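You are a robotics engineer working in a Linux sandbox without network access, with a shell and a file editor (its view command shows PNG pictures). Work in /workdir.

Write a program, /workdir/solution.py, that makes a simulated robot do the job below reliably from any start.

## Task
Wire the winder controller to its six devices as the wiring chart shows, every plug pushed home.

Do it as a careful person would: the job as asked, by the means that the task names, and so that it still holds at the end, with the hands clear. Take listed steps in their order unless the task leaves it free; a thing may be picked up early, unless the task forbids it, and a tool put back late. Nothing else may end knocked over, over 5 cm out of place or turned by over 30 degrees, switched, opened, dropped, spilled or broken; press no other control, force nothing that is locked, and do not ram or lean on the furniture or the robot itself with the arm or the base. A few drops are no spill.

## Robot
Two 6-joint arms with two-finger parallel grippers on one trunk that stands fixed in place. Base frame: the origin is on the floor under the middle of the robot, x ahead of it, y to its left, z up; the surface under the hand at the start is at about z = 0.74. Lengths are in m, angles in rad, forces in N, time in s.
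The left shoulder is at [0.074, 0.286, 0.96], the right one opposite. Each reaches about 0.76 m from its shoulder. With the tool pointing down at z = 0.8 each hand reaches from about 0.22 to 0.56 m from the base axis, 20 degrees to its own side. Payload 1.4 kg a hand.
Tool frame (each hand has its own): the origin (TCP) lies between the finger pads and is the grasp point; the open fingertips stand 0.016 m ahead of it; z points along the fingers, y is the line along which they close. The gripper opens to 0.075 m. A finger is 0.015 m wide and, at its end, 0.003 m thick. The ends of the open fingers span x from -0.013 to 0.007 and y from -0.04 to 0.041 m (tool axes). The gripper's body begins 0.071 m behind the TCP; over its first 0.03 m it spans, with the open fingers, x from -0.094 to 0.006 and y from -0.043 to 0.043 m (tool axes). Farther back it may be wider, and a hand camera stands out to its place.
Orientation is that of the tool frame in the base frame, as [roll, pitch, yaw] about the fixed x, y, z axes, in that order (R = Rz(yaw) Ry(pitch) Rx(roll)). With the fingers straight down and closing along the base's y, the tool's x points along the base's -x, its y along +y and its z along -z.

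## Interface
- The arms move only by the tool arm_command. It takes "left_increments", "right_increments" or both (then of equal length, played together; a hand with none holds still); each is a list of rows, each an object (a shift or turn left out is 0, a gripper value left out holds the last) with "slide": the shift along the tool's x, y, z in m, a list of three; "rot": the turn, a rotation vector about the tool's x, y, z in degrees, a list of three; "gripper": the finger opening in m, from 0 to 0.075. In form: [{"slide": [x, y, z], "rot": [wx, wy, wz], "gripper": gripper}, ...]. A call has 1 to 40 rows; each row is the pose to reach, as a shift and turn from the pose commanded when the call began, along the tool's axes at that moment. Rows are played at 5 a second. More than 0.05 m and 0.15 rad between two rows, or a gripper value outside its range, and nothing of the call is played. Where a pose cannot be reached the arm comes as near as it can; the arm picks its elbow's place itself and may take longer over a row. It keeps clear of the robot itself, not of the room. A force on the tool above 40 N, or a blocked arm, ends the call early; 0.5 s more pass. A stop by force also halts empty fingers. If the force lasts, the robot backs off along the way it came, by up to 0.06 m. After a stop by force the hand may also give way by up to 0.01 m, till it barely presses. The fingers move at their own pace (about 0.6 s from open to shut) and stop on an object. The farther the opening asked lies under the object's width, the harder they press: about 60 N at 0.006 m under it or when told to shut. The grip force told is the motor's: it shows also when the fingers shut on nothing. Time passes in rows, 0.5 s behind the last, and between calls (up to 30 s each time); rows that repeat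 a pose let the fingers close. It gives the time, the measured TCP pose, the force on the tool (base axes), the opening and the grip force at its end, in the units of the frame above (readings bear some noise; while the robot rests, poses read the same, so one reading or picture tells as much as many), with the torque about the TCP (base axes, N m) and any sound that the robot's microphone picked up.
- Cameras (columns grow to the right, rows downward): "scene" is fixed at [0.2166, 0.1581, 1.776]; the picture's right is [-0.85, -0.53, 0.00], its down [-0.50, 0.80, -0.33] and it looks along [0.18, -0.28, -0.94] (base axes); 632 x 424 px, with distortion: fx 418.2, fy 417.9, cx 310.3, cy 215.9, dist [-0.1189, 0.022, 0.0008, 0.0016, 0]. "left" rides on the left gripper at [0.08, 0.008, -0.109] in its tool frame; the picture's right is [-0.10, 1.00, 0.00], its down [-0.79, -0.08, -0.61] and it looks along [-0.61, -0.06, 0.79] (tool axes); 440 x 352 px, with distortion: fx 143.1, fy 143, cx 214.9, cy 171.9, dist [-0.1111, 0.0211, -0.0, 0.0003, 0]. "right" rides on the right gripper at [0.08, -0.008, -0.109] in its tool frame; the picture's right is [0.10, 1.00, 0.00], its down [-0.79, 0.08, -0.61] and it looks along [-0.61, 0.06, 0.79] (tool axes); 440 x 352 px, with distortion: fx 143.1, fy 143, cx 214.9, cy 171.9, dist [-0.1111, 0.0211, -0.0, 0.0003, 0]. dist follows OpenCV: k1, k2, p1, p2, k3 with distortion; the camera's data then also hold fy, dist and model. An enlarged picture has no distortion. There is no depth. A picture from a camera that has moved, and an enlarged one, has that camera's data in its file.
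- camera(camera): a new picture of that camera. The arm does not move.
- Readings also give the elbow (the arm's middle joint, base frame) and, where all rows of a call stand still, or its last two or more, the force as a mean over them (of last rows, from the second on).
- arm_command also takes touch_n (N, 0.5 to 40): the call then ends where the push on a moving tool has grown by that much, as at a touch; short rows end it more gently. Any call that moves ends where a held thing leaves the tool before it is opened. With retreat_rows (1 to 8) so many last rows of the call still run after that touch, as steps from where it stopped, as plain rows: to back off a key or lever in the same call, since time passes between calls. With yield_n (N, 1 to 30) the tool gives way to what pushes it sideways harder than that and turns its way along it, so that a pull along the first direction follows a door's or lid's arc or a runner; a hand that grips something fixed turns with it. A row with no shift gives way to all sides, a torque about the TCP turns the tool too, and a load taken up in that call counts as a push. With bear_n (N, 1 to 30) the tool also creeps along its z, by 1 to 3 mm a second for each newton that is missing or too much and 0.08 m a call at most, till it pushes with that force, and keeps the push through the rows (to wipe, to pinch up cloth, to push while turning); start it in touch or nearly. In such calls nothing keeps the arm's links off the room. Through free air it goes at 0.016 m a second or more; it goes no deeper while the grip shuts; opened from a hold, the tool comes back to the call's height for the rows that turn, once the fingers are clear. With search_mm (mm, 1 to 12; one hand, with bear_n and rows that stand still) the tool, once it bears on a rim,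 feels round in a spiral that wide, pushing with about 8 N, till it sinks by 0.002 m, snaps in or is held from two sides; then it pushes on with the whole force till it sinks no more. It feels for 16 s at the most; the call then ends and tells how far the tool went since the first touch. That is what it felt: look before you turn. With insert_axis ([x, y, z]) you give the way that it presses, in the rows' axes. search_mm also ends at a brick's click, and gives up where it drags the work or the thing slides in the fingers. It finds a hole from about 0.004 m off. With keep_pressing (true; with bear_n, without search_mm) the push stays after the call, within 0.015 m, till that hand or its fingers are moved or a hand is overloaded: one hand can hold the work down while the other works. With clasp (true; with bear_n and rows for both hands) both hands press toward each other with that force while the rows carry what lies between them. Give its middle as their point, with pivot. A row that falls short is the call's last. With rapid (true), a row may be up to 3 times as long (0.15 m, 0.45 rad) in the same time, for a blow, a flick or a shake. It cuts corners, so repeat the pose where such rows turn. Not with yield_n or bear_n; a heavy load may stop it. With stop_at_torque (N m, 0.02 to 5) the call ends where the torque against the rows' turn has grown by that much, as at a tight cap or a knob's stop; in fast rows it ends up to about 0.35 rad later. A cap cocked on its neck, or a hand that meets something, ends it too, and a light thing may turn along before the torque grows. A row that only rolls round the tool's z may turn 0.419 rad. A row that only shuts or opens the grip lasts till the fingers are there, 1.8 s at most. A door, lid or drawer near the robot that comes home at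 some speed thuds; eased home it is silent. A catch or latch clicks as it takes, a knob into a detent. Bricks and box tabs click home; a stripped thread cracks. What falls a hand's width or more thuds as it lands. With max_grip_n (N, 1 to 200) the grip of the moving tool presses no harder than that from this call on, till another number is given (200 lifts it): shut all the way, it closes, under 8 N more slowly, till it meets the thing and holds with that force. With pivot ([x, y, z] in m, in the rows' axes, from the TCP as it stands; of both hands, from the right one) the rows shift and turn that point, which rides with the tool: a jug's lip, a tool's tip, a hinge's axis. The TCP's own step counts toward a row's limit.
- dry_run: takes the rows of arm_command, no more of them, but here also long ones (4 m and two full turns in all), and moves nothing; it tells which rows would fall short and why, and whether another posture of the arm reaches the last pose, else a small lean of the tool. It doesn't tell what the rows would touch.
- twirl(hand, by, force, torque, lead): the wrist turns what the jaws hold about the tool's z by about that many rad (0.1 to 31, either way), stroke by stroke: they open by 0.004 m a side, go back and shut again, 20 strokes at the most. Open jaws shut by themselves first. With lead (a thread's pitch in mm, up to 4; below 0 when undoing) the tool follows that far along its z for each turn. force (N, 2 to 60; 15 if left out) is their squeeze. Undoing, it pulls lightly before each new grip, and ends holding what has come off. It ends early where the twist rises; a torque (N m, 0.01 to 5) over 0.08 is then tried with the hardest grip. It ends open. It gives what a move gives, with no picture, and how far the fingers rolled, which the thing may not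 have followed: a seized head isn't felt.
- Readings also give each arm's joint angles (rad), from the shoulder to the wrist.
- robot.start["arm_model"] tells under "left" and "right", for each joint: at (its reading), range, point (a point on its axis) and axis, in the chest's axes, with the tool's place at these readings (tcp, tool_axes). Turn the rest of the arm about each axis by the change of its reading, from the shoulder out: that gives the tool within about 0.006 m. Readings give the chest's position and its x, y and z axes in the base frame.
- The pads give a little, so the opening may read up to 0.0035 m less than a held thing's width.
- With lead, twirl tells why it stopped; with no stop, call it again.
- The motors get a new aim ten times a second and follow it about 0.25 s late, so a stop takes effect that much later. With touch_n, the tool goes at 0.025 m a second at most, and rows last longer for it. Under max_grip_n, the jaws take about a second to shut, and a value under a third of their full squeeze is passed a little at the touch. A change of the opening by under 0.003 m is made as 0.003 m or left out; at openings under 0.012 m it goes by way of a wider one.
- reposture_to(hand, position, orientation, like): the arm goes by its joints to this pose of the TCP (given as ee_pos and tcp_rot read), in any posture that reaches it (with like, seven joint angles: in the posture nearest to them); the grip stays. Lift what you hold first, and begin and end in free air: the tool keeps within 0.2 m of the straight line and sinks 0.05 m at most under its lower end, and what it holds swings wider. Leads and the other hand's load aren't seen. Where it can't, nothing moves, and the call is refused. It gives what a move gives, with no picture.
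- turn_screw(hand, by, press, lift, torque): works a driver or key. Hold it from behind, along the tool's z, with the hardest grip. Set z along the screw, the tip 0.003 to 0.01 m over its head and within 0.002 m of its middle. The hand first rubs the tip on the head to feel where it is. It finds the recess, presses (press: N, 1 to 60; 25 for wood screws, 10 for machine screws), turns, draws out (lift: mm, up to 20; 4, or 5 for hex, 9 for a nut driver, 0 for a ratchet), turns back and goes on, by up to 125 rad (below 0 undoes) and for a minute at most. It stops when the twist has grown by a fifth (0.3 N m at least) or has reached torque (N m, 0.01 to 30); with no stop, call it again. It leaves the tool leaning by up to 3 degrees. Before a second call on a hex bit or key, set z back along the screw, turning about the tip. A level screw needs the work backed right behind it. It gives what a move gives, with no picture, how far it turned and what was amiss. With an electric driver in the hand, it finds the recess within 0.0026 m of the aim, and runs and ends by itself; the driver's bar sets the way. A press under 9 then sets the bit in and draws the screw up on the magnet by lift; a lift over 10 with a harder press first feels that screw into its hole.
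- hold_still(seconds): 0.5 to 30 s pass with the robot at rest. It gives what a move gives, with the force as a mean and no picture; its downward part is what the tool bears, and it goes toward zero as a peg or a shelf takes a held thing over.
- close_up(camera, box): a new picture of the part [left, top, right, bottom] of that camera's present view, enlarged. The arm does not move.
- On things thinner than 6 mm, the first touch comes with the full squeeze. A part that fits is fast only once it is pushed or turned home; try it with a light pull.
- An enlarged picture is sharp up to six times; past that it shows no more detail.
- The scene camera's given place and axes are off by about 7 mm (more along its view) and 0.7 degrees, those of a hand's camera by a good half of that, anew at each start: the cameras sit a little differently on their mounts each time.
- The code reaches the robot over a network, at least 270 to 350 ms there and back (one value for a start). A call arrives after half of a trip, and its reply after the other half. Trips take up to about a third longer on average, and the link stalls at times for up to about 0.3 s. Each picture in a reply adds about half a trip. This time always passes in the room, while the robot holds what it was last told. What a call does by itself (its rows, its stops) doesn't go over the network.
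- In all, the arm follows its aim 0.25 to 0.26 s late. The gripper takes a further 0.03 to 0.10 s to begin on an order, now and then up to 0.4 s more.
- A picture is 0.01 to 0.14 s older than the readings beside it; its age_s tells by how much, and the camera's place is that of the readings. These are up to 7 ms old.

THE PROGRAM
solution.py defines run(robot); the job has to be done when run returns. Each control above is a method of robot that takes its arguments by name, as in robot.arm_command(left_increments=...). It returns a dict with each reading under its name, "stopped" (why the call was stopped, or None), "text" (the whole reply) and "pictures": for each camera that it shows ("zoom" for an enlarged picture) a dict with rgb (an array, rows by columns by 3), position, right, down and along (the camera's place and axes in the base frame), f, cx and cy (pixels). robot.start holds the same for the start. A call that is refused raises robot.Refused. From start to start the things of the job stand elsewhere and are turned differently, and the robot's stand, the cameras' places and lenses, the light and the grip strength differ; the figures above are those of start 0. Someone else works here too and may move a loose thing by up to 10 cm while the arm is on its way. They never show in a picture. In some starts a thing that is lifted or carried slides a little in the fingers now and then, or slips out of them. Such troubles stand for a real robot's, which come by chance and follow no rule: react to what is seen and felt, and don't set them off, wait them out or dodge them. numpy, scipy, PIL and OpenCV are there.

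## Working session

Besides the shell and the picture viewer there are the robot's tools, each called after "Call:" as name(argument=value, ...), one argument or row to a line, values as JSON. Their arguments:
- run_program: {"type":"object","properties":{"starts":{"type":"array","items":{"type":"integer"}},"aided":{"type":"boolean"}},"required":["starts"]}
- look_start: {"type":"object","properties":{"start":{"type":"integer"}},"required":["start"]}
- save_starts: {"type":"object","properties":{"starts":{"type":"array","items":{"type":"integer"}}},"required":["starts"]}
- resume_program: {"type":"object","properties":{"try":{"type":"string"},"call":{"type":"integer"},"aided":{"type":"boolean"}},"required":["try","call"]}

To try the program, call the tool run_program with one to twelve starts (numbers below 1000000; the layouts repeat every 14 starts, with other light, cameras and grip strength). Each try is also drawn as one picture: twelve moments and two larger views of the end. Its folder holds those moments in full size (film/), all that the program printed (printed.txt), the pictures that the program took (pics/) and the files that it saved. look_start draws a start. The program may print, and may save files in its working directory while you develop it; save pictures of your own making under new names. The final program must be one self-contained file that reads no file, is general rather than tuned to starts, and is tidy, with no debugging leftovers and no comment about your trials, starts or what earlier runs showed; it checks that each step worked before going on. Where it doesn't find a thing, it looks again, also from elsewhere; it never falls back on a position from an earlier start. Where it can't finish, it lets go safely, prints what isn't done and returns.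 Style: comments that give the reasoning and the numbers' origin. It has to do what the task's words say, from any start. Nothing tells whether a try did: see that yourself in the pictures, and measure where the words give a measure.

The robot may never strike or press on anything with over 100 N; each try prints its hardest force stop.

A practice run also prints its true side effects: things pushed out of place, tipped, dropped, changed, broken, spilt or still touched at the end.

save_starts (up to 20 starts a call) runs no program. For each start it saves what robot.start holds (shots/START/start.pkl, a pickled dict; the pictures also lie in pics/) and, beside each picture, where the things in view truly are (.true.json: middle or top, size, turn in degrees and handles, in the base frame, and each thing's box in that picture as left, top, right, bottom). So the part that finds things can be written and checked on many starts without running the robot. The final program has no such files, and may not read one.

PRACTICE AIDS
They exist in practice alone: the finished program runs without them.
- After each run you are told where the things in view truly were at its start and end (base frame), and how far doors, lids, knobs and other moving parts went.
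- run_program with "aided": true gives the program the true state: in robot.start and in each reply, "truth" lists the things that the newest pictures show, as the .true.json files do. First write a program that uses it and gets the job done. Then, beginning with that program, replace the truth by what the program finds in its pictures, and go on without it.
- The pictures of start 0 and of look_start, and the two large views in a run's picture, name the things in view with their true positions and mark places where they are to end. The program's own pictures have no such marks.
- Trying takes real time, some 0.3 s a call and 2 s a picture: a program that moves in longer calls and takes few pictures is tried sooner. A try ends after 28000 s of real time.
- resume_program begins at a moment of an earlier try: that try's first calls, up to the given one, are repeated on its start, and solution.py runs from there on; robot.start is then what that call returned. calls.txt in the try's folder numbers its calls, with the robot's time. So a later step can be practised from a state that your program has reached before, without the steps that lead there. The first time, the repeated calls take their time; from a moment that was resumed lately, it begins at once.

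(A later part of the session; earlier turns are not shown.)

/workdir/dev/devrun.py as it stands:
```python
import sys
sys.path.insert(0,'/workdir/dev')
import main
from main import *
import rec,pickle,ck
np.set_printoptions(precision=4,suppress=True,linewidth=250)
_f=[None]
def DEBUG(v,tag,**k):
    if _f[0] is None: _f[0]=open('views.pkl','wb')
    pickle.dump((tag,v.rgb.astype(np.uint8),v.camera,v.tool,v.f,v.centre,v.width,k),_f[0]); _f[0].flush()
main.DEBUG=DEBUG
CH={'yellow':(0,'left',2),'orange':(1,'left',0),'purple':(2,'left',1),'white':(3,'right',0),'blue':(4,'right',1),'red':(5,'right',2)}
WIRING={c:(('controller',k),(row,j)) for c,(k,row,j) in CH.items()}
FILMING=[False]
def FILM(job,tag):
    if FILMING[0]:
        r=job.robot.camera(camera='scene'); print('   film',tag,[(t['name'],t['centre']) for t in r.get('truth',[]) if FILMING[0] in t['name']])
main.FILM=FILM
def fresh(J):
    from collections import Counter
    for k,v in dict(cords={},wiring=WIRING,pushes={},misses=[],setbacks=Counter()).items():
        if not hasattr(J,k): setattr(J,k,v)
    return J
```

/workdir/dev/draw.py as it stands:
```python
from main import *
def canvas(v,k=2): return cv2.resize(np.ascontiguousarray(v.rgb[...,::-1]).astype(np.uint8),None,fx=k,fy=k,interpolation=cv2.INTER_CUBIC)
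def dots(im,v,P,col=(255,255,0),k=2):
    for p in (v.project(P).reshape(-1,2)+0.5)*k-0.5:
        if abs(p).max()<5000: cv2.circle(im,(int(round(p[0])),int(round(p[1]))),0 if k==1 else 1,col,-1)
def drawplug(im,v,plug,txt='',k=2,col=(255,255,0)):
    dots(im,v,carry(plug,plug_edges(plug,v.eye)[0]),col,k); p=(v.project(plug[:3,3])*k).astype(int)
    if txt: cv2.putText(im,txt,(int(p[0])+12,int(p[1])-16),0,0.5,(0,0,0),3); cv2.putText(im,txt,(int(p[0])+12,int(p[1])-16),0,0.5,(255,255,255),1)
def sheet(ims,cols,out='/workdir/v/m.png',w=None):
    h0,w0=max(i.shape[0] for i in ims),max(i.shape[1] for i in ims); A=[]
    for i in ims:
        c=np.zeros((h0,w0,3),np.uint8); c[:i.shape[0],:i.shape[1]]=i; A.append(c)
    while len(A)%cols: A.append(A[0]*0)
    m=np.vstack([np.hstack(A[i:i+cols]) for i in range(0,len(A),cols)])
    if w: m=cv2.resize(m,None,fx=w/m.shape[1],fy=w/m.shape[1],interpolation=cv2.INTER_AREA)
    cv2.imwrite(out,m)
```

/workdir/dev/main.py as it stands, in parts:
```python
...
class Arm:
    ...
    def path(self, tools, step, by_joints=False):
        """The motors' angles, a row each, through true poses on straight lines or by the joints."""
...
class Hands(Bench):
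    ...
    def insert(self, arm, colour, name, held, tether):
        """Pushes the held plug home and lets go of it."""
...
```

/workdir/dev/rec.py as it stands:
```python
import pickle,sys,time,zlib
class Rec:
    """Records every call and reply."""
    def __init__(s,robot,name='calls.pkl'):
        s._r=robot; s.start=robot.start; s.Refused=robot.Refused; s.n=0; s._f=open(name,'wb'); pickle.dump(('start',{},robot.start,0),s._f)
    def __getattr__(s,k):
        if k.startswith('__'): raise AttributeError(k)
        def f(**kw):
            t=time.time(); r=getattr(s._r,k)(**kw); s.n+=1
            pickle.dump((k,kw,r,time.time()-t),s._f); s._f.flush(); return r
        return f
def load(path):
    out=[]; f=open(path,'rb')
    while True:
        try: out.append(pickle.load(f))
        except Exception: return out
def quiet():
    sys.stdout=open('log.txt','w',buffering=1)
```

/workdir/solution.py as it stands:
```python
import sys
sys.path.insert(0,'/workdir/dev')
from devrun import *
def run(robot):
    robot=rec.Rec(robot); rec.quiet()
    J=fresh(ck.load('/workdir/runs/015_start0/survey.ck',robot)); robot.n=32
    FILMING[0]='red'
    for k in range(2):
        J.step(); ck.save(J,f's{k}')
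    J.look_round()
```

```bash
cd /workdir; cat runs/017_start0/log.txt | cut -c1-230; ls runs/017_start0/pics | tr '\n' ' '
```

```text
    red (np.float64(1.5), 'right', ('right', 2), array([ 0.291, -0.36 ]))
    orange (np.float64(5.4), 'right', ('left', 0), array([0.32 , 0.205]))
    yellow (np.float64(9.4), 'left', ('left', 2), array([0.402, 0.046]))
    blue (np.float64(4.9), 'right', ('right', 1), array([ 0.513, -0.287]))
    purple (np.float64(8.1), 'right', ('left', 1), array([0.468, 0.001]))
    white (np.float64(2.0), 'right', ('right', 0), array([0.403, 0.192]))
Connection red right cost 1.5 [35.  0.  0.] False ('right', 2) [ 0.291 -0.36 ] -92 spot [0.3044 0.0393 0.7483] t 31.4
  plug [ 287.4 -358.5  747.8] moved [-3.7  2.   1.8]
  down [-0.7 -0.   0.5] short -0.7 width 14.9
  in hand [ 0.3 -0.1  0.1] [ 0.  -0.3  0.3] 0.86 0.0149
   film lay [('red lead', [0.311, -0.306, 1.041]), ('red plug', [0.298, -0.259, 0.812]), ('red plug', [0.362, -0.353, 1.258])]
   film lay [('red lead', [0.315, 0.036, 1.038]), ('red plug', [0.311, 0.002, 0.806]), ('red plug', [0.344, 0.093, 1.258])]
   film lay [('red lead', [0.315, 0.031, 0.999]), ('red plug', [0.315, -0.007, 0.768]), ('red plug', [0.347, 0.092, 1.217])]
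   film lay [('red lead', [0.223, -0.104, 0.852]), ('red plug', [0.285, -0.027, 0.748]), ('red plug', [0.336, -0.246, 0.918])]
   film lay [('red lead', [0.272, -0.178, 0.757]), ('red plug', [0.286, 0.016, 0.748]), ('red plug', [0.343, -0.376, 0.811])]
  in hand [-0.4 -0.2  0.2] [-0.   0.1  0.3] 0.89 0.0149
  socket [ 0.  -1.2  0. ] 0.95 tip [-9.4  1.   0.8]
  press 8: tip [7.  0.6 1.2] rot [ 0.4 -0.3  0.5] F [-10.    4.1  -0.4]  
  press 16: tip [12.4  1.   1.8] rot [ 0.3 -0.8  0.3] F [-16.6  -5.4   0.9]  
  press 19: tip [13.1  1.1  2.1] rot [-0.1 -0.8 -0. ] F [-18.6  -3.3  -0.2]  
  press 22: tip [14.2  1.5  2.4] rot [ 0.1 -1.  -0. ] F [-19.9   3.3  -0.2]  
  press 26: tip [15.2  1.8  2.9] rot [ 0.3 -1.2 -0.1] F [-22.9   2.7  -3.1]  
  press 0: tip [5.9 0.1 0.7] rot [ 0.8 -0.4 -1. ] F [ 5.6  1.2 -3.7]  
  in hand [ 1.1 -0.4 -0.3] [0.  0.1 0. ] 0.88 0.0149
  socket [0.  0.2 0.2] 0.93 tip [-10.8  -0.6  -0.9]
  press 8: tip [7.4 0.4 1.1] rot [ 0.  -0.4  0.3] F [-9.6  2.6  1. ]  
  press 16: tip [12.2  1.   1.7] rot [ 0.1 -0.9  0.2] F [-17.2  -1.    0.6]  
  press 19: tip [13.3  0.9  1.9] rot [-0.1 -1.1  0.4] F [-20.5  -2.1  -1.6]  
  press 22: tip [14.6  1.1  2.5] rot [ 0.1 -1.2 -0. ] F [-21.7  -2.2  -1. ]  
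  press 26: tip [16.   1.2  2.5] rot [ 0.2 -1.4 -0.1] F [-24.9   1.3  -0.3]  
  press 0: tip [7.7 0.3 0.4] rot [ 0.5 -0.4 -1. ] F [ 5.   0.1 -0.8]  
  in hand [ 0.2 -0.4  0.1] [ 0.   0.1 -0.1] 0.85 0.0149
  socket [ 0.  -0.2  0.2] 0.93 tip [-9.9 -1.  -0.6]
  press 8: tip [6.6 0.9 0.9] rot [ 0.1 -0.4  0.3] F [-8.7  2.5 -2. ]  
  press 16: tip [12.2  1.5  1.7] rot [ 0.1 -1.   0.1] F [-16.9  -4.1  -0.2]  
  press 19: tip [13.1  1.4  1.9] rot [ 0.2 -1.1  0.1] F [-19.1   0.7  -2.6]  
  press 22: tip [14.1  1.4  2.4] rot [ 0.2 -1.3 -0.1] F [-20.3   1.3  -4.5]  
  press 26: tip [15.2  1.5  2.7] rot [ 0.4 -1.4 -0.3] F [-23.2   0.5  -4.7]  
  press 0: tip [7.  0.5 0.3] rot [ 0.6 -0.4 -1.1] F [ 5.4  2.8 -3.3]  
  in hand [ 0.4 -0.3 -0.1] [-0.   0.2  0.1] 0.89 0.0149
  socket [ 0.  -0.2  0. ] 0.93 tip [-9.6  0.1 -1.2]
  press 8: tip [7.  1.1 0.9] rot [-0.  -0.7  0.3] F [-8.9 -3.2  0.5]  
  press 16: tip [12.5  1.5  1.7] rot [ 0.1 -1.   0.2] F [-17.6   1.   -2.5]  
  press 19: tip [13.4  1.6  1.9] rot [ 0.1 -1.   0.3] F [-18.2   0.9  -4. ]  
  press 22: tip [14.4  1.7  2.2] rot [ 0.4 -1.1 -0.2] F [-21.4   2.2  -4.7]  
  press 26: tip [16.   1.9  2.5] rot [ 0.4 -1.3 -0.1] F [-25.8   3.2  -3. ]  
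  press 0: tip [6.5 0.3 0.4] rot [ 0.6 -0.7 -1.2] F [ 5.  -1.3 -2.6]  
TROUBLE the red plug did not go home
checkpoint s0 after call 97
    red (np.float64(0.4), 'right', ('right', 2), array([0.264, 0.136]))
    orange (np.float64(3.5), 'right', ('left', 0), array([0.322, 0.213]))
    yellow (np.float64(10.3), 'left', ('left', 2), array([0.402, 0.053]))
    blue (np.float64(4.0), 'right', ('right', 1), array([ 0.516, -0.286]))
    purple (np.float64(7.1), 'right', ('left', 1), array([0.467, 0.008]))
    white (np.float64(0.9), 'right', ('right', 0), array([0.405, 0.2  ]))
Connection white right cost 0.9 [35.  0.  0.] False ('right', 0) [0.405 0.2  ] 93 spot [ 0.364  -0.0012  0.7483] t 203.7
  plug [402.5 200.1 749.5] moved [-2.2 -0.3  1.1]
  down [2.2 2.3 1.2] short 0.9 width 14.9
  in hand [-1.6  0.  -1. ] [0.  0.4 0.2] 0.97 0.0149
   film lay [('red lead', [0.318, -0.092, 0.743]), ('red plug', [0.262, 0.134, 0.748]), ('red plug', [0.335, -0.322, 0.748])]
   film lay [('red lead', [0.318, -0.092, 0.743]), ('red plug', [0.262, 0.134, 0.748]), ('red plug', [0.335, -0.322, 0.748])]
   film lay [('red lead', [0.318, -0.092, 0.743]), ('red plug', [0.262, 0.134, 0.748]), ('red plug', [0.335, -0.322, 0.748])]
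   film lay [('red lead', [0.318, -0.092, 0.743]), ('red plug', [0.262, 0.134, 0.748]), ('red plug', [0.335, -0.322, 0.748])]
   film lay [('red lead', [0.318, -0.092, 0.743]), ('red plug', [0.262, 0.134, 0.748]), ('red plug', [0.335, -0.322, 0.748])]
  in hand [ 0.5 -0.5 -0.1] [0.  0.1 0.1] 0.97 0.0149
  socket [ 0.  -0.2  1.2] 0.92 tip [-8.4 -0.5 -1.4]
  press 8: tip [ 4.9 -1.1 -2.1] rot [-1.  -0.1  0.3] F [-10.1   3.1  -0.5]  
  press 16: tip [ 8.3 -1.6 -1.3] rot [-0.9 -0.4  0.2] F [-18.4   1.2  -1.6]  
  press 19: tip [ 9.6 -1.5 -1.1] rot [-0.9 -0.5  0.2] F [-19.9   4.2  -1.6]  
  press 22: tip [10.7 -1.4 -0.5] rot [-0.8 -0.7  0. ] F [-23.    3.5  -2. ]  
  press 26: tip [12.6 -1.4 -0.5] rot [-0.6 -0.9 -0.1] F [-25.6  -2.1  -2.1]  
  press 0: tip [-0.9 -3.2 -3.6] rot [-0.5  1.  -0.4] F [ 0.3  0.3 -0.6]  
  in hand [-0.1 -0.3 -0.2] [-0.   0.2 -0. ] 0.99 0.0149
  socket [ 0.   0.2 -0.2] 0.91 tip [-8.6 -0.9 -2.2]
  press 8: tip [7.4 0.2 1.1] rot [-0.4 -0.9  0.1] F [-9.1 -1.3 -0.8]  
  press 16: tip [14.5  0.   1.7] rot [-0.1 -1.4 -0.3] F [-16.4   4.7   0.6]  
  press 19: tip [15.8 -0.2  2. ] rot [-0.  -1.6 -0.4] F [-18.2  -0.4  -2.3]  
  press 22: tip [17.5 -0.2  2.4] rot [ 0.3 -1.7 -0.3] F [-21.3   3.7  -0.3]  
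  press 26: tip [20.  -0.4  3.2] rot [ 0.1 -1.9 -0.7] F [-24.   -4.9  -2.9]  
  press 0: tip [7.4 0.  0.6] rot [ 0.4 -0.5 -1.1] F [ 3.7  3.5 -3.2]  
  in hand [-0.1 -0.1  0.2] [-0.   0.7 -0.1] 0.99 0.0149
  socket [0.  0.4 0.4] 0.96 tip [5.4 0.4 0.5]
  press 8: tip [11.  -0.3  1.2] rot [-0.1 -1.  -0. ] F [-8.4  5.7 -0.1]  
  press 16: tip [14.6 -0.6  1.7] rot [-0.2 -1.5  0. ] F [-17.   -1.8  -1.3]  
  press 19: tip [15.9 -0.4  2.1] rot [-0.2 -1.5  0. ] F [-18.4   1.   -1.1]  
  press 22: tip [17.1 -0.7  2.1] rot [ 0.1 -1.6 -0.4] F [-20.5  -1.7  -1.1]  
  press 26: tip [19.5 -0.9  2.8] rot [-0.2 -1.7 -0.7] F [-24.1  -5.2  -3.7]  
  press 0: tip [ 7.1 -1.3  0.2] rot [ 0.4 -0.5 -0.8] F [ 3.5 -3.8 -3. ]  
  in hand [ 0.6 -0.2  0.3] [0.  0.4 0. ] 0.97 0.0149
  socket [ 0.  -1.4 -0.2] 0.94 tip [ 5.4 -1.1 -0.5]
  press 8: tip [10.9  1.1  1.1] rot [ 0.  -1.3 -0.3] F [-8.8 -2.   0.6]  
  press 16: tip [14.6  0.8  2. ] rot [-0.1 -1.7 -0.2] F [-17.    2.2  -1. ]  
  press 19: tip [15.8  1.1  2.4] rot [ 0.  -1.8 -0.2] F [-19.3   5.5  -1.5]  
  press 22: tip [17.3  0.8  2.5] rot [-0.1 -1.8 -0.2] F [-21.8   4.2  -1.4]  
  press 26: tip [19.4  0.8  3.2] rot [ 0.1 -2.1 -0.4] F [-24.8   2.   -2.9]  
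  press 0: tip [7.5 0.7 0.4] rot [ 0.9 -0.7 -0.8] F [ 2.5  4.6 -0.9]  
TROUBLE the white plug did not go home
checkpoint s1 after call 161
043_zoom.json 043_zoom.png 045_zoom.json 045_zoom.png 048_zoom.json 048_zoom.png 052_zoom.json 052_zoom.png 060_zoom.json 060_zoom.png 062_scene.json 062_scene.png 065_scene.json 065_scene.png 067_scene.json 067_scene.png 069_scene.json 069_scene.png 071_scene.json 071_scene.png 074_zoom.json 074_zoom.png 085_zoom.json 085_zoom.png 096_zoom.json 096_zoom.png 107_zoom.json 107_zoom.png 124_zoom.json 124_zoom.png 126_zoom.json 126_zoom.png 128_zoom.json 128_zoom.png 135_zoom.json 135_zoom.png 137_scene.json 137_scene.png 139_scene.json 139_scene.png 141_scene.json 141_scene.png 143_scene.json 143_scene.png 145_scene.json 145_scene.png 148_zoom.json 148_zoom.png 158_zoom.json 158_zoom.png 168_zoom.json 168_zoom.png 178_zoom.json 178_zoom.png 194_zoom.json 194_zoom.png 196_zoom.json 196_zoom.png 
```

View /workdir/runs/017_start0/film.png

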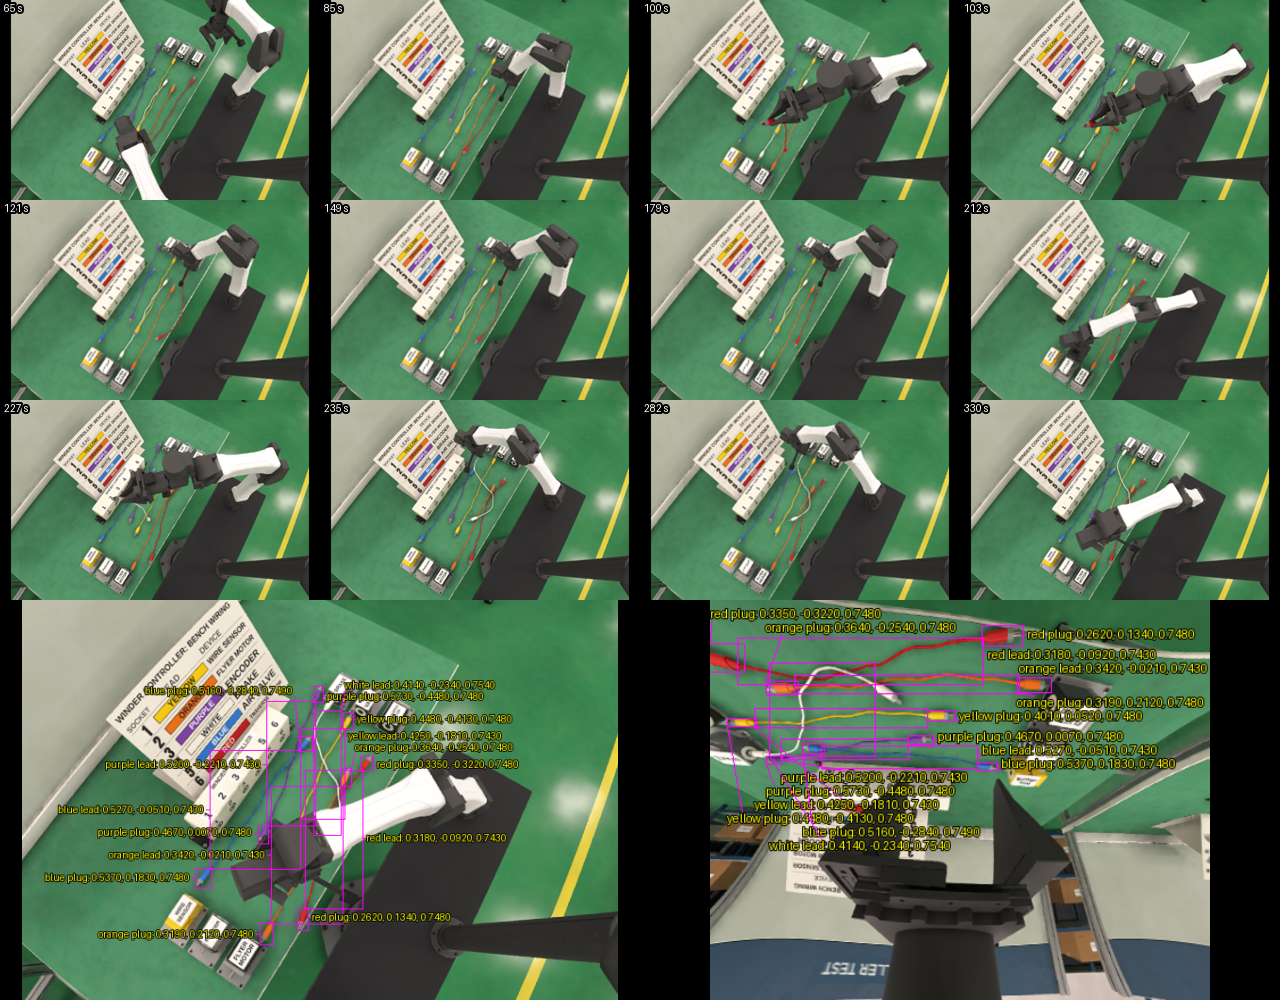

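```bash
cd /workdir && python3 - <<'E'
import sys; sys.path.insert(0,'dev')
import rec
V=rec.load('runs/017_start0/views.pkl'); print([(i,v[0]) for i,v in enumerate(V)])
C=rec.load('runs/017_start0/calls.pkl'); last=65
for i,(k,kw,r,dt) in enumerate(C[1:]):
    t=r.get('time')
    extra=[x for x in r if not x.startswith(('left','right','chest')) and x not in('time','text','stopped','pictures','truth')]
    print(i+33,k,len(next(iter(kw.values()))) if k=='arm_command' else '',t and round(t-last,1),round(dt,1),{x:r[x] for x in extra} if k=='arm_command' else '', [(x['centre']) for x in r.get('truth',[]) if x['name']==('red plug' if i<65 else 'white plug')] if k=='close_up' else '',end=' | ' if i%3!=2 else '\n')
    last=t or last
E
python3 dev/showv.py runs/017_start0/views.pkl 3 4,7,12,13,14,15,16,17 : 1980
```

```text
[(0, 'top'), (1, 'top'), (2, 'hover'), (3, 'held'), (4, 'held'), (5, 'near'), (6, 'held'), (7, 'near'), (8, 'held'), (9, 'near'), (10, 'held'), (11, 'near'), (12, 'top'), (13, 'top'), (14, 'hover'), (15, 'held'), (16, 'held'), (17, 'near'), (18, 'held'), (19, 'near'), (20, 'held'), (21, 'near'), (22, 'held'), (23, 'near'), (24, 'top'), (25, 'top')]
33 arm_command 8 2.9 9.9 {}  | 34 close_up  None 2.1  [[0.311, 0.111, 0.748], [0.292, -0.357, 0.748]] | 35 arm_command 8 3.2 8.3 {} 
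36 close_up  None 2.8  [[0.311, 0.111, 0.748], [0.292, -0.357, 0.748]] | 37 arm_command 23 7.5 16.6 {}  | 38 arm_command 14 3.7 10.8 {} 
39 close_up  None 2.2  [[0.311, 0.111, 0.748], [0.292, -0.357, 0.748]] | 40 arm_command 5 2.5 6.5 {}  | 41 arm_command 1 1.2 5.3 {} 
42 arm_command 2 1.3 3.9 {}  | 43 arm_command 1 1.2 6.6 {}  | 44 arm_command 3 1.4 7.2 {} 
45 close_up  None 3.7  [[0.311, 0.108, 0.748], [0.294, -0.356, 0.789]] | 46 arm_command 17 5.0 26.4 {}  | 47 camera  None 4.1  
48 arm_command 20 5.4 33.2 {}  | 49 camera  None 4.0   | 50 arm_command 4 2.2 14.7 {} 
51 camera  None 4.0   | 52 arm_command 20 5.4 46.3 {}  | 53 camera  None 4.1  
54 arm_command 8 3.0 16.8 {}  | 55 camera  None 3.5   | 56 arm_command 3 2.0 10.8 {} 
57 arm_command 3 1.5 10.8 {}  | 58 close_up  None 1.9  [[0.285, 0.017, 0.748], [0.336, -0.402, 0.782]] | 59 arm_command 28 7.0 26.0 {} 
60 arm_command 3 1.5 9.9 {}  | 61 arm_command 3 1.4 7.9 {}  | 62 arm_command 3 1.6 8.3 {} 
63 arm_command 3 1.5 9.0 {}  | 64 arm_command 6 2.0 14.9 {}  | 65 arm_command 2 1.3 9.0 {} 
66 arm_command 2 1.6 11.9 {}  | 67 close_up  None 3.6  [[0.284, 0.031, 0.748], [0.333, -0.401, 0.781]] | 68 arm_command 36 8.6 43.2 {} 
69 arm_command 4 1.7 8.6 {}  | 70 arm_command 3 1.4 5.5 {}  | 71 arm_command 3 1.5 8.2 {} 
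72 arm_command 3 1.5 8.7 {}  | 73 arm_command 6 2.1 11.5 {}  | 74 arm_command 2 1.2 8.4 {} 
75 arm_command 2 1.3 8.6 {}  | 76 close_up  None 2.9  [[0.283, 0.056, 0.748], [0.334, -0.401, 0.781]] | 77 arm_command 28 7.0 33.8 {} 
78 arm_command 3 1.5 7.3 {}  | 79 arm_command 3 1.5 6.0 {}  | 80 arm_command 3 1.5 6.4 {} 
81 arm_command 3 1.5 6.1 {}  | 82 arm_command 6 2.0 9.4 {}  | 83 arm_command 2 1.2 7.6 {} 
84 arm_command 2 1.3 8.6 {}  | 85 close_up  None 2.2  [[0.28, 0.06, 0.748], [0.334, -0.401, 0.781]] | 86 arm_command 40 9.5 51.3 {} 
87 arm_command 4 1.6 8.7 {}  | 88 arm_command 4 1.7 9.0 {}  | 89 arm_command 3 1.5 5.9 {} 
90 arm_command 3 1.4 5.9 {}  | 91 arm_command 3 1.5 5.3 {}  | 92 arm_command 6 2.1 9.0 {} 
93 arm_command 2 1.3 9.8 {}  | 94 arm_command 4 1.8 10.5 {}  | 95 arm_command 3 1.4 7.0 {} 
96 arm_command 1 1.4 6.7 {}  | 97 arm_command 2 1.3 2.4 {}  | 98 arm_command 17 4.2 11.9 {} 
99 close_up  None 2.8  [] | 100 arm_command 11 3.9 9.3 {}  | 101 close_up  None 1.7  []
102 arm_command 17 5.5 15.5 {}  | 103 close_up  None 3.2  [] | 104 arm_command 6 2.8 8.1 {} 
105 arm_command 1 1.3 6.5 {}  | 106 arm_command 2 1.4 6.8 {}  | 107 arm_command 1 1.3 6.7 {} 
108 arm_command 3 1.5 11.1 {}  | 109 close_up  None 3.7  [] | 110 arm_command 14 4.3 25.9 {} 
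111 camera  None 3.6   | 112 arm_command 6 2.5 16.0 {}  | 113 camera  None 4.1  
114 arm_command 4 2.2 13.5 {}  | 115 camera  None 3.5   | 116 arm_command 19 5.2 34.6 {} 
117 camera  None 3.8   | 118 arm_command 8 3.0 14.6 {}  | 119 camera  None 3.9  
120 arm_command 3 2.0 8.0 {}  | 121 arm_command 3 1.4 10.2 {}  | 122 close_up  None 3.4  []
123 arm_command 28 7.1 41.8 {}  | 124 arm_command 3 1.4 7.1 {}  | 125 arm_command 3 1.5 6.7 {} 
126 arm_command 3 1.5 5.1 {}  | 127 arm_command 3 1.4 5.3 {}  | 128 arm_command 6 2.1 13.5 {} 
129 arm_command 2 1.2 11.4 {}  | 130 arm_command 2 1.3 5.5 {}  | 131 close_up  None 1.9  []
132 arm_command 36 8.6 41.0 {}  | 133 arm_command 3 1.5 9.2 {}  | 134 arm_command 3 1.6 5.6 {} 
135 arm_command 3 1.5 7.4 {}  | 136 arm_command 3 1.4 7.2 {}  | 137 arm_command 6 2.1 12.7 {} 
138 arm_command 2 1.3 6.7 {}  | 139 arm_command 2 1.2 5.8 {}  | 140 close_up  None 2.6  []
141 arm_command 28 7.2 38.0 {}  | 142 arm_command 4 1.8 10.9 {}  | 143 arm_command 3 1.5 6.1 {} 
144 arm_command 3 1.5 8.8 {}  | 145 arm_command 3 1.5 8.3 {}  | 146 arm_command 6 2.1 11.2 {} 
147 arm_command 2 1.3 9.6 {}  | 148 arm_command 2 1.3 8.8 {}  | 149 close_up  None 2.7  []
150 arm_command 40 9.4 51.3 {}  | 151 arm_command 4 1.6 7.3 {}  | 152 arm_command 4 1.8 6.7 {} 
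153 arm_command 3 1.5 7.9 {}  | 154 arm_command 3 1.5 8.6 {}  | 155 arm_command 3 1.5 7.9 {} 
156 arm_command 6 2.2 12.2 {}  | 157 arm_command 2 1.2 7.5 {}  | 158 arm_command 5 1.9 9.1 {} 
159 arm_command 7 2.7 18.0 {'stops so far': 1, 'stopped in row 7 (right hand)': 'the arm was blocked; the commanded pose is now the measured one'}  | 160 arm_command 1 1.2 7.5 {'stops so far': 1}  | 161 arm_command 2 1.3 4.4 {'stops so far': 1} 
162 arm_command 18 4.4 10.7 {'stops so far': 1}  | 163 close_up  None 2.1  [] | 164 arm_command 11 3.9 8.5 {'stops so far': 1} 
165 close_up  None 2.3  [[0.516, -0.419, 0.781]] | 
```

View /workdir/v/m.png

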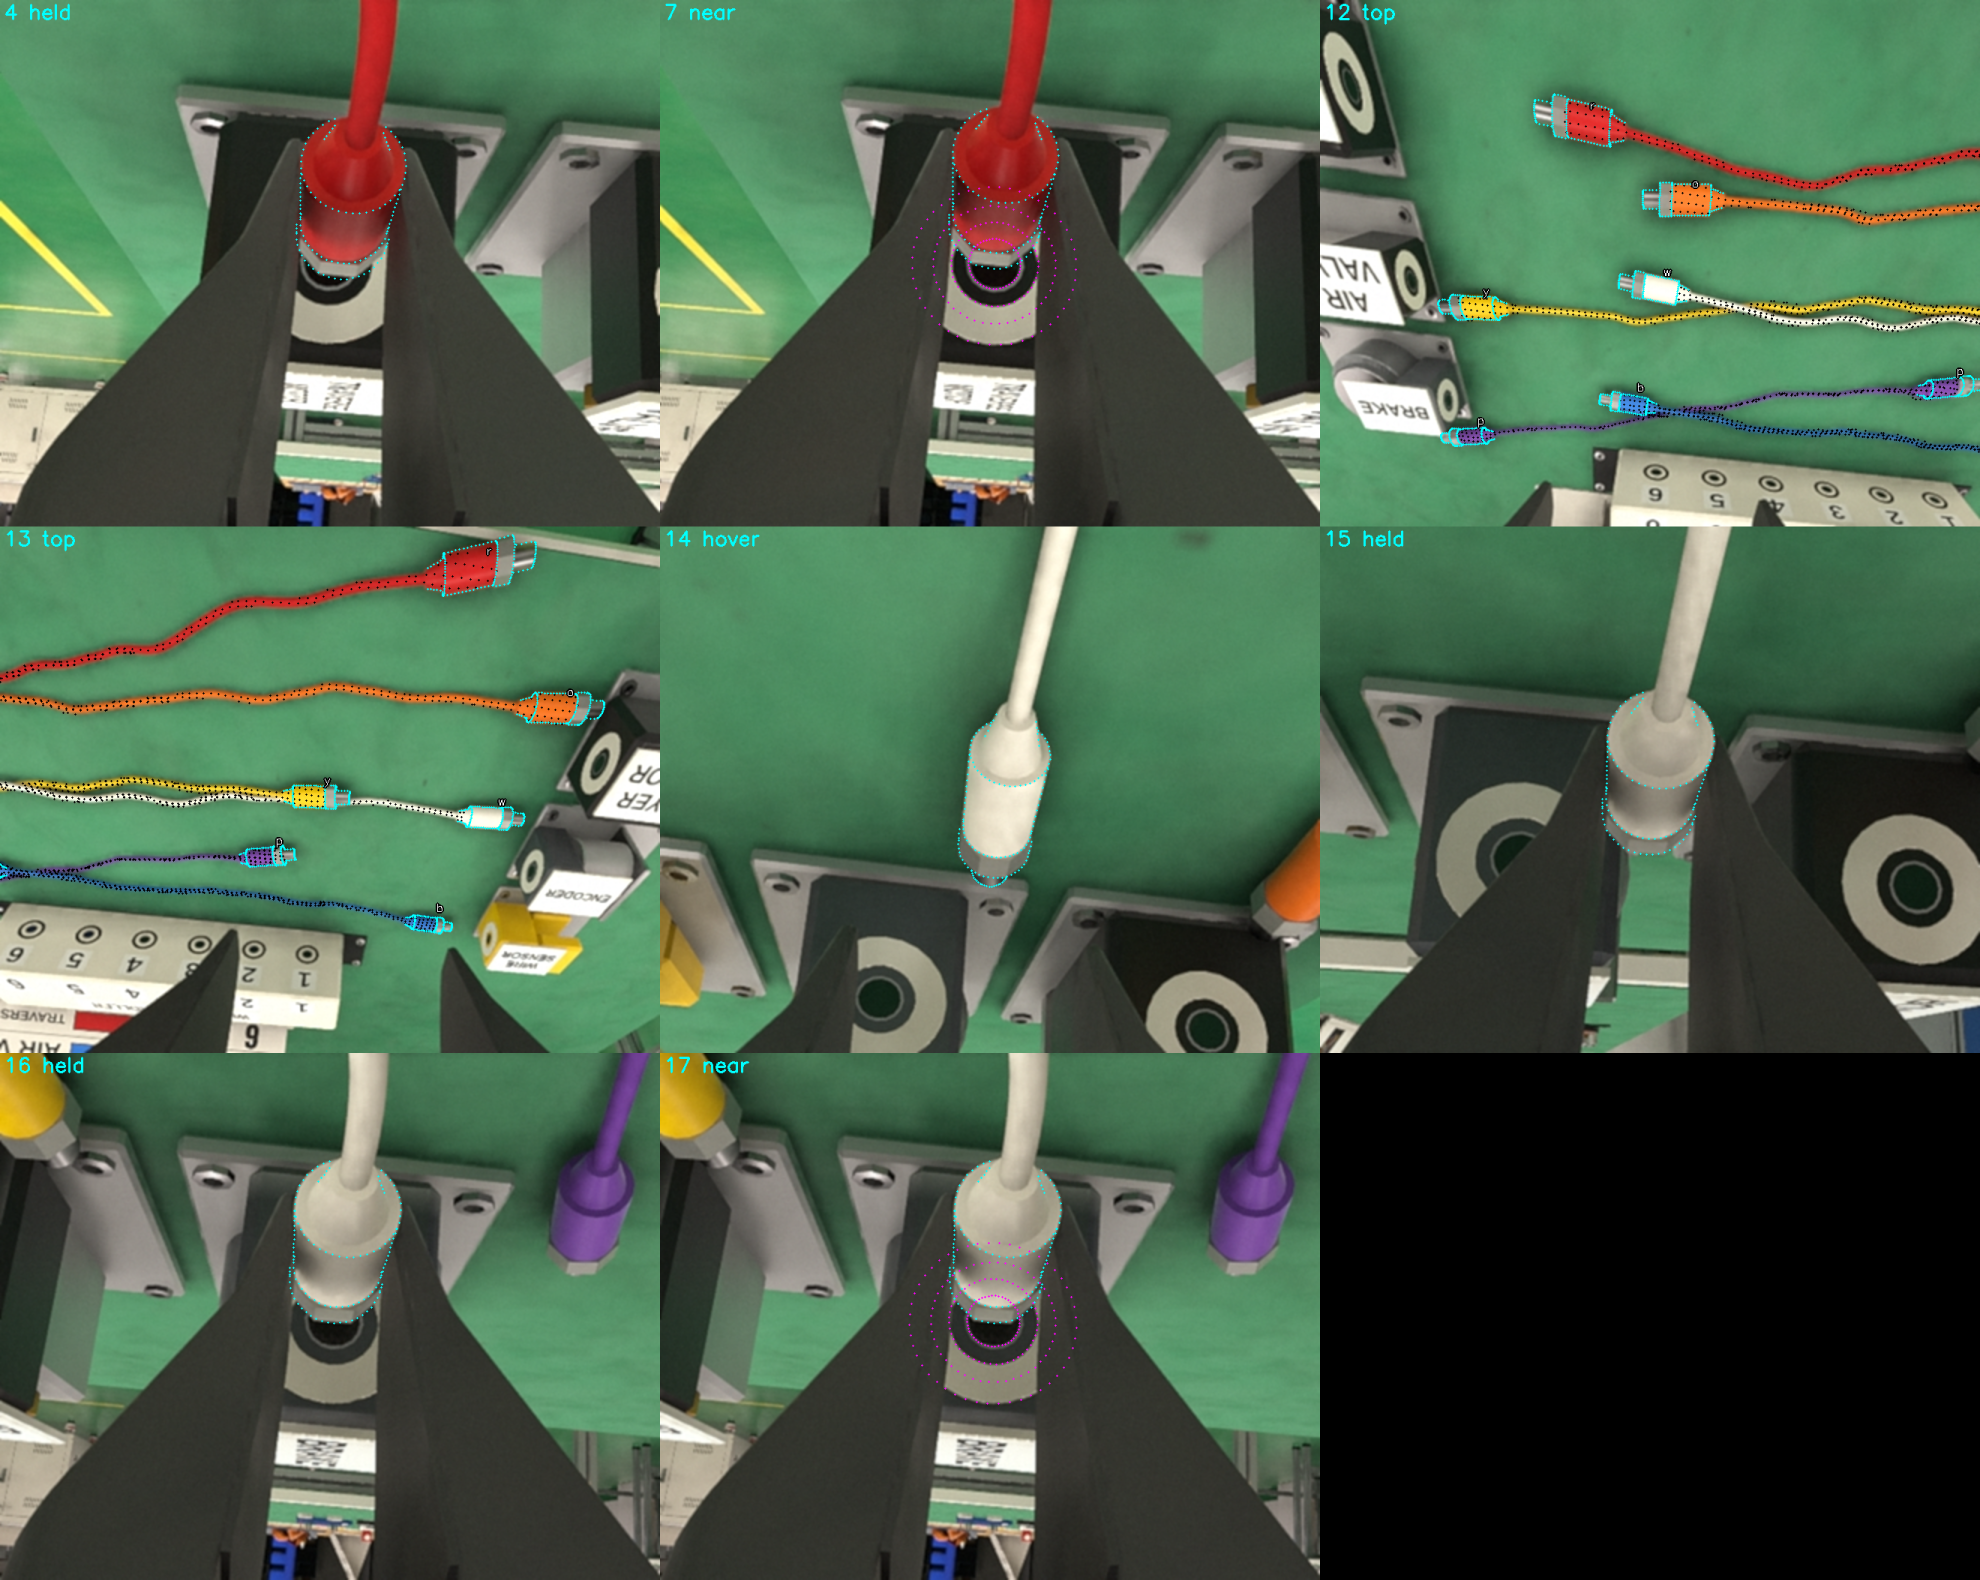

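```bash
cd /workdir && for r in 009 010 011 012 013 014; do echo == $r; grep -n -i "colour\|'red'\|'white'\|'blue'\|socket(" runs/${r}_start0/solution.py | head -5; cat runs/${r}_start0/log.txt runs/${r}_start0/printed.txt 2>/dev/null | tail -22 | cut -c1-200; done
```

```text
== 009
9:    a=B.right; name=('right',1); S=B.socket(name)
12:    plug=fit_lying(v,B.plugs_in(v,'blue')[0])[0]; print('plug',plug[:3,3]*1000)
19:    v=a.look(plug[:3,3],4); p2=B.plugs_in(v,'blue'); print(len(p2)); plug,sh=fit_lying(v,p2[0] if p2 else plug); print('hover',plug[:3,3]*1000,sh); keep(v,'hover',plug=plug)
32:    S2,sc=fit_socket(v,name[0],S,finger_mask(v)|hull_mask(v,plug_solids(p),1)); keep(v,'near',plug=p,socket=S2)
Traceback (most recent call last):
  File "solution.py", line 8, in run
    B=Bench(robot); B.survey(); ck.save(B,'survey')
                    ~~~~~~~~^^
  File "/workdir/dev/main.py", line 1053, in survey
    self.find_row(arm, *look)
    ~~~~~~~~~~~~~^^^^^^^^^^^^
  File "/workdir/dev/main.py", line 1042, in find_row
    raise Trouble(f"the {row} sockets were not found")
main.Trouble: the controller sockets were not found
== 010
9:    a=B.right; name=('right',1); S=B.socket(name)
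12:    plug=fit_lying(v,B.plugs_in(v,'blue')[0])[0]; print('plug',plug[:3,3]*1000)
19:    v=a.look(plug[:3,3],4); p2=B.plugs_in(v,'blue'); print(len(p2)); plug,sh=fit_lying(v,p2[0] if p2 else plug); print('hover',plug[:3,3]*1000,sh); keep(v,'hover',plug=plug)
32:    S2,sc=fit_socket(v,name[0],S,finger_mask(v)|hull_mask(v,plug_solids(p),1)); keep(v,'near',plug=p,socket=S2)
left_mean force: [-2.06, -2.22, -1.65]
left_torque: [0.07, -0.01, 0.04]
left_gripper_width: 0.0751
left_gripper_force: 0.1
left_joint angles: [-0.677, 0.093, 0.0, 1.663, 1.408, 1.545, -0.134]
left_elbow: [0.095, 0.3279, 1.2231]
right_ee_pos: [0.5141, -0.273, 0.757]
right_tcp_rot: [2.969, 0.565, 1.59]
right_wrist_force: [-0.2, 0.9, 1.9]
right_mean force: [-0.57, 0.45, 2.3]
right_torque: [-0.01, 0.08, -0.05]
right_gripper_width: 0.0148
right_gripper_force: 60.3
right_joint angles: [0.18, 0.841, 0.0, 1.576, 0.623, 2.152, 1.651]
right_elbow: [0.2732, -0.2611, 1.1359]
right joints allow a turn about the tool's z of: [0.349, -3.84]
chest position: [0.0, -0.0002, 0.9601]
chest axes: [[1.0, 0.0, 0.0], [0.0, 1.0, 0.0], [0.0, 0.0, 1.0]]
width 0.0148
in hand [ 0.5 -0.2  1.3] [0.  1.6 0.3] 0.8805970149253731
near: plug moved [-0.8  0.   0.2] 0.9365079365079365 socket [ 0.  -0.6  0.8] 0.9364776015281677 tip in socket [-9.8 -1.  -1.9] [-0.5  0.2  0.4]
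checkpoint near after call 39
== 011
13:        S2,sc=fit_socket(v,name[0],S,finger_mask(v)|hull_mask(v,plug_solids(p),1)); keep(v,tag,plug=p,socket=S2)
16 F [-0.5  6.8 -2.3] mean [0. 0. 0.] | read tip [-2.8 -1.9 -0.4] [-0.4  0.   0.1] | moved [-0.2 -0.1 -0. ] [-0.   0.2 -0.2] 0.95 socket [0. 0. 0.] 0.97 w 0.0148 None []
8 F [-1.7  2.9 -1.2] mean [0. 0. 0.] | read tip [ 1.7 -2.6 -0.9] [-0.5  0.6  0.3] | moved [ 0.  -0.1 -0.1] [ 0.   0.1 -0.3] 0.95 socket [0.  0.  0.4] 0.96 w 0.0148 None []
0 F [-3.6 -5.6  1. ] mean [0. 0. 0.] | read tip [ 1.9 -2.  -2.6] [-0.9  1.5  1. ] | moved [-0.1 -0.1 -0.1] [ 0.   0.3 -0.3] 0.95 socket [0. 0. 0.] 0.95 w 0.0148 None []
-10 F [-8.9 -0.5  4.3] mean [0. 0. 0.] | read tip [ 3.3 -0.1 -2. ] [-1.5  2.3  2.3] | moved [-0.2 -0.   0. ] [-0.   0.2 -0.2] 0.95 socket [0. 0. 0.] 0.97 w 0.0148 None []
-20 F [-10.8   2.2   7.3] mean [0. 0. 0.] | read tip [ 4.6 -0.3 -2.5] [-1.8  3.8  3.1] | moved [-0.1 -0.1 -0.1] [ 0.   0.1 -0.4] 1.00 socket [ 0.  -0.6  0. ] 0.97 w 0.0148 None []
-30 F [-11.4  -1.4   9.8] mean [0. 0. 0.] | read tip [ 5.1 -0.1 -2.7] [-2.   5.5  3.9] | moved [-0.2 -0.1  0. ] [ 0.  -0.1 -0.2] 0.94 socket [ 0.  -0.6  0.4] 0.97 w 0.0148 None []
-40 F [-14.9  -3.2  10.4] mean [0. 0. 0.] | read tip [ 5.9  0.3 -3. ] [-2.4  6.9  4.9] | moved [-0.2  0.   0.1] [-0.  -0.3 -0. ] 0.94 socket [ 0.  -0.4  0.4] 0.98 w 0.0148 None []
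-50 F [-17.8  -3.8  12.5] mean [0. 0. 0.] | read tip [ 6.7  0.6 -3.3] [-2.7  9.   5.8] | moved [-0.3  0.   0.2] [-0.  -0.7  0.1] 0.90 socket [ 0.  -0.6  0.8] 0.98 w 0.0148 None []
relax F [-1.3  1.5  3. ] mean [0. 0. 0.] | read tip [ 5.5 -0.6 -1.8] [-0.   1.6  0.3] | moved [-0.1 -0.   0.4] [-0.  -2.7 -0.1] 0.97 socket [ 0.  -1.   0.2] 0.99 w 0.0148 None []
open F [ 0.1 -0.3  0.9] mean [-0.5  0.6  1.3] | read tip [ 8.8 -0.9  0.1] [-0.1  0.4  0.2] | moved [2.4 0.  1.2] [-0.   1.9  1. ] 0.55 socket [-0.  -0.8  0. ] 0.91 w 0.0347 None []
away F [ 0.5  2.3 -2.9] mean [0. 0. 0.] | read tip [-18.5   0.3  30.5] [-0.3  0.3 -0.1] | moved [ 0.4 -0.5  0. ] [-0.  -0.1  0. ] 0.32 socket [-0.   0.4 -0.2] 0.91 w 0.0347 None []
== 012
16 F [-0.7  3.6 -1.6] | tip [-3.9 -2.2 -0.3] [-0.2  0.1 -0.2] | moved [-0.2 -0.   0. ] [ 0.   0.1 -0.1] 0.95 socket [ 0.   0.  -0.2] 0.97 w 0.0148 None []
4 F [-2.1 -3.5  0. ] | tip [ 1.9 -2.9 -2.7] [-0.5  1.2  0.5] | moved [-0.1 -0.1 -0.1] [ 0.   0.3 -0.4] 0.97 socket [-0.  -0.2  0.4] 0.94 w 0.0148 None []
[-160.8  574.3 1902.7  555.9 2242.6 1436.4]
F4 F [-6.6 -1.8 -0.8] | tip [ 3.4 -3.  -2.6] [-0.5  1.   0.5] | moved [-0.1 -0.1 -0.1] [ 0.   0.3 -0.3] 0.95 socket [-0.  -0.2  0.8] 0.94 w 0.0148 None []
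[-179.1  573.1 1900.2  543.4 2310.1 1436.7]
F8 F [-10.5  -2.6  -2. ] | tip [ 4.7 -2.9 -2.2] [-0.5  0.9  0.5] | moved [-0.1 -0.1 -0. ] [ 0.   0.2 -0.4] 0.97 socket [-0.  -0.2  1.4] 0.94 w 0.0148 None []
[-197.4  572.  1897.6  530.9 2377.6 1437. ]
F12 F [-13.8  -3.   -1.6] | tip [ 5.8 -2.9 -1.9] [-0.5  0.8  0.3] | moved [-0.1 -0.1 -0.1] [ 0.   0.3 -0.3] 0.97 socket [-0.  -0.2  2. ] 0.93 w 0.0148 None []
[-215.8  570.8 1895.   518.3 2445.2 1437.2]
F16 F [-17.5  -3.2  -1.1] | tip [ 6.8 -2.4 -1.5] [-0.3  0.6  0.2] | moved [-0.2 -0.2 -0. ] [ 0.   0.3 -0.5] 0.98 socket [0.  0.2 2.4] 0.93 w 0.0148 None []
[-234.1  569.7 1892.5  505.8 2512.7 1437.5]
F20 F [-21.   -3.   -1.7] | tip [ 8.5 -2.6 -1.2] [-0.2  0.5 -0.1] | moved [-0.  -0.1 -0.1] [ 0.   0.3 -0.4] 0.95 socket [0.  0.2 3.2] 0.94 w 0.0148 None []
[-252.4  568.5 1889.9  493.3 2580.3 1437.8]
F24 F [-24.1  -3.   -2.4] | tip [ 9.5 -2.2 -0.6] [-0.   0.3 -0.3] | moved [-0.2 -0.1 -0.1] [ 0.   0.4 -0.2] 0.97 socket [0.  0.6 4. ] 0.93 w 0.0148 None []
[-270.8  567.4 1887.3  480.8 2647.8 1438.1]
F28 F [-27.8  -2.   -2.4] | tip [10.9 -2.1 -0.3] [ 0.2  0.1 -0.5] | moved [-0.2 -0.2  0. ] [ 0.   0.2 -0.6] 0.97 socket [0.  0.6 4.6] 0.93 w 0.0148 None []
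relax F [-1.6 -3.1  0.2] | tip [ 2.2 -0.2 -2. ] [-0.3  1.9  0.3] | moved [-0.1 -0.1 -0.1] [ 0.   0.2 -0.4] 0.97 socket [ 0.  -0.4  0. ] 0.96 w 0.0148 None []
open F [-0.8 -2.6  0.4] | tip [ 7.1  0.2 -0.1] [-0.3  1.   0.1] | moved [-0.3 -0.2  0.7] [-0.  -3.9 -1.6] 0.43 socket [-0.  -0.2 -0.4] 0.93 w 0.0347 None []
away F [ 0.5  0.6 -2. ] | tip [-18.1   0.8  30.5] [-0.2  0.2 -0.2] | moved [-0.6 -0.7 -0.2] [0.  0.5 0.1] 0.35 socket [ 0.   0.6 -0.6] 0.92 w 0.0347 None []
== 013
left_wrist_force: [-1.3, -1.5, -0.3]
left_mean force: [-1.51, -1.58, -1.15]
left_torque: [0.05, 0.01, 0.0]
left_gripper_width: 0.0751
left_gripper_force: 0.1
left_joint angles: [-0.679, 0.094, 0.0, 1.66, 1.408, 1.545, -0.134]
left_elbow: [0.095, 0.3279, 1.2229]
right_ee_pos: [0.4252, -0.4064, 0.7896]
right_tcp_rot: [-3.129, 0.454, 1.602]
right_wrist_force: [-2.1, 9.4, -2.2]
right_mean force: [0.01, 8.76, 0.55]
right_torque: [-0.02, -0.08, -0.04]
right_gripper_width: 0.0148
right_gripper_force: 60.3
right_joint angles: [-0.197, 0.572, 0.0, 1.874, 0.597, 2.016, 1.323]
right_elbow: [0.2199, -0.332, 1.182]
right joints allow a turn about the tool's z of: [0.698, -3.491]
the right tool went since the first touch: [0.0017, -0.001, 0.0009]
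chest position: [0.0, 0.0, 0.9601]
chest axes: [[1.0, 0.0, 0.0], [0.0, 1.0, -0.0002], [0.0, 0.0002, 1.0]] dict_keys(['stopped', 'text', 'time', 'left_ee_pos', 'left_tcp_rot', 'left_wrist_force', 'left_mean force', 'left_torque', 'left_
hold F [-9.5 -1.9 -2.5] | tip [ 4.7  1.2 -7.9] [-1.9  9.1  3.1] | moved [-0.2 -0.1 -0.1] [-0.   0.3 -0.2] 0.94 socket [-0.  -0.8  2. ] 0.92 w 0.0148 None []
open F [-4.6 -1.5 -1.9] | tip [28.6  1.3  1.5] [-1.3  5.2  1. ] | moved [ 0.7 -0.9  1.1] [ 0.  -3.   0.6] 0.26 socket [ 0.  -0.4  1.4] 0.90 w 0.0349 None []
== 014
16 F [-0.8  4.1 -1.7] | tip [-3.2 -2.  -0.8] [-0.2  0.  -0.2] | moved [-0.2 -0.2  0. ] [ 0.   0.1 -0.5] 0.98 socket [ 0.   0.  -0.2] 0.96 w 0.0148 None []
spiral F [-2.7 -1.7  0.2] | tip [6.5 0.1 0.7] [-0.2  0.   0.1] | moved [-0.5  0.3  0.5] [-0.  -0.9  0.9] 0.85 socket [-0.  -0.2  0.6] 0.99 w 0.0148 None []
F4 F [-5.9  0.4 -0.2] | tip [ 8.9 -0.   0.4] [-0.3  0.1  0.2] | moved [-0.4  0.2  0.2] [-0.  -0.1  0.5] 0.89 socket [ 0.  -0.4  0.6] 0.98 w 0.0148 None []
F8 F [-8.3 -0.8 -0.6] | tip [11.   0.2  0.9] [-0.2 -0.1  0.1] | moved [-0.6  0.2  0.3] [ 0.  -0.3  0.6] 0.89 socket [-0.  -0.2  1.2] 0.97 w 0.0148 None []
F12 F [-11.6   1.7  -0.4] | tip [13.1  0.1  1.2] [-0.1 -0.3 -0.1] | moved [-0.6 -0.   0.8] [-0.  -1.9 -0.1] 0.92 socket [ 0.  -0.4  1.6] 0.94 w 0.0148 None []
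F16 F [-13.6  -0.2  -1.8] | tip [18.1  0.1  1.7] [ 0.3 -0.7 -0.7] | moved [-0.3 -0.1  0.3] [ 0.  -0.7 -0.1] 0.95 socket [-0.  -0.2  2.2] 0.89 w 0.0148 None ['heard: snap']
F20 F [-15.9   1.6  -2.3] | tip [19.5  0.3  2. ] [ 0.4 -0.9 -0.7] | moved [-0.3 -0.   0.3] [ 0.  -0.7 -0.1] 0.95 socket [0.  0.6 3.2] 0.85 w 0.0148 None []
F24 F [-19.4  -2.6  -2.2] | tip [20.5  0.4  2.2] [ 0.4 -1.1 -0.8] | moved [-0.4 -0.   0.4] [-0.  -0.7 -0.1] 0.94 socket [0.  0.8 3.4] 0.81 w 0.0148 None []
F28 F [-22.9   0.8  -2.8] | tip [21.8  0.6  2.9] [ 0.5 -1.3 -0.8] | moved [-0.3  0.   0.3] [-0.  -0.6 -0. ] 0.95 socket [-0.   1.6  3.8] 0.75 w 0.0148 None []
F32 F [-26.7   0.6  -3. ] | tip [14.3 -0.2 -0.1] [ 0.2  1.3 -0.5] | moved [-0.4 -0.1  0.3] [-0.  -0.5 -0.2] 0.95 socket [-0.  -0.8  0.2] 0.98 w 0.0148 stopped in row 3 (right hand): the arm was blocke
relax F [-0.4 -0.8  1.2] | tip [13.2  0.2  0. ] [0.2 0.1 0. ] | moved [-0.2  0.   0.3] [-0.  -0.6 -0. ] 0.95 socket [-0.  -0.2 -0.2] 0.98 w 0.0148 None ['stops so far: 1']
open F [ 0.  -1.9  1. ] | tip [18.8 -0.7  3.9] [ 0.  -1.9 -0.1] | moved [-1.9 -0.  -0.2] [-0.  11.4  1.5] 0.70 socket [-0.  -0.2  0. ] 0.90 w 0.0347 None ['stops so far: 1']
```

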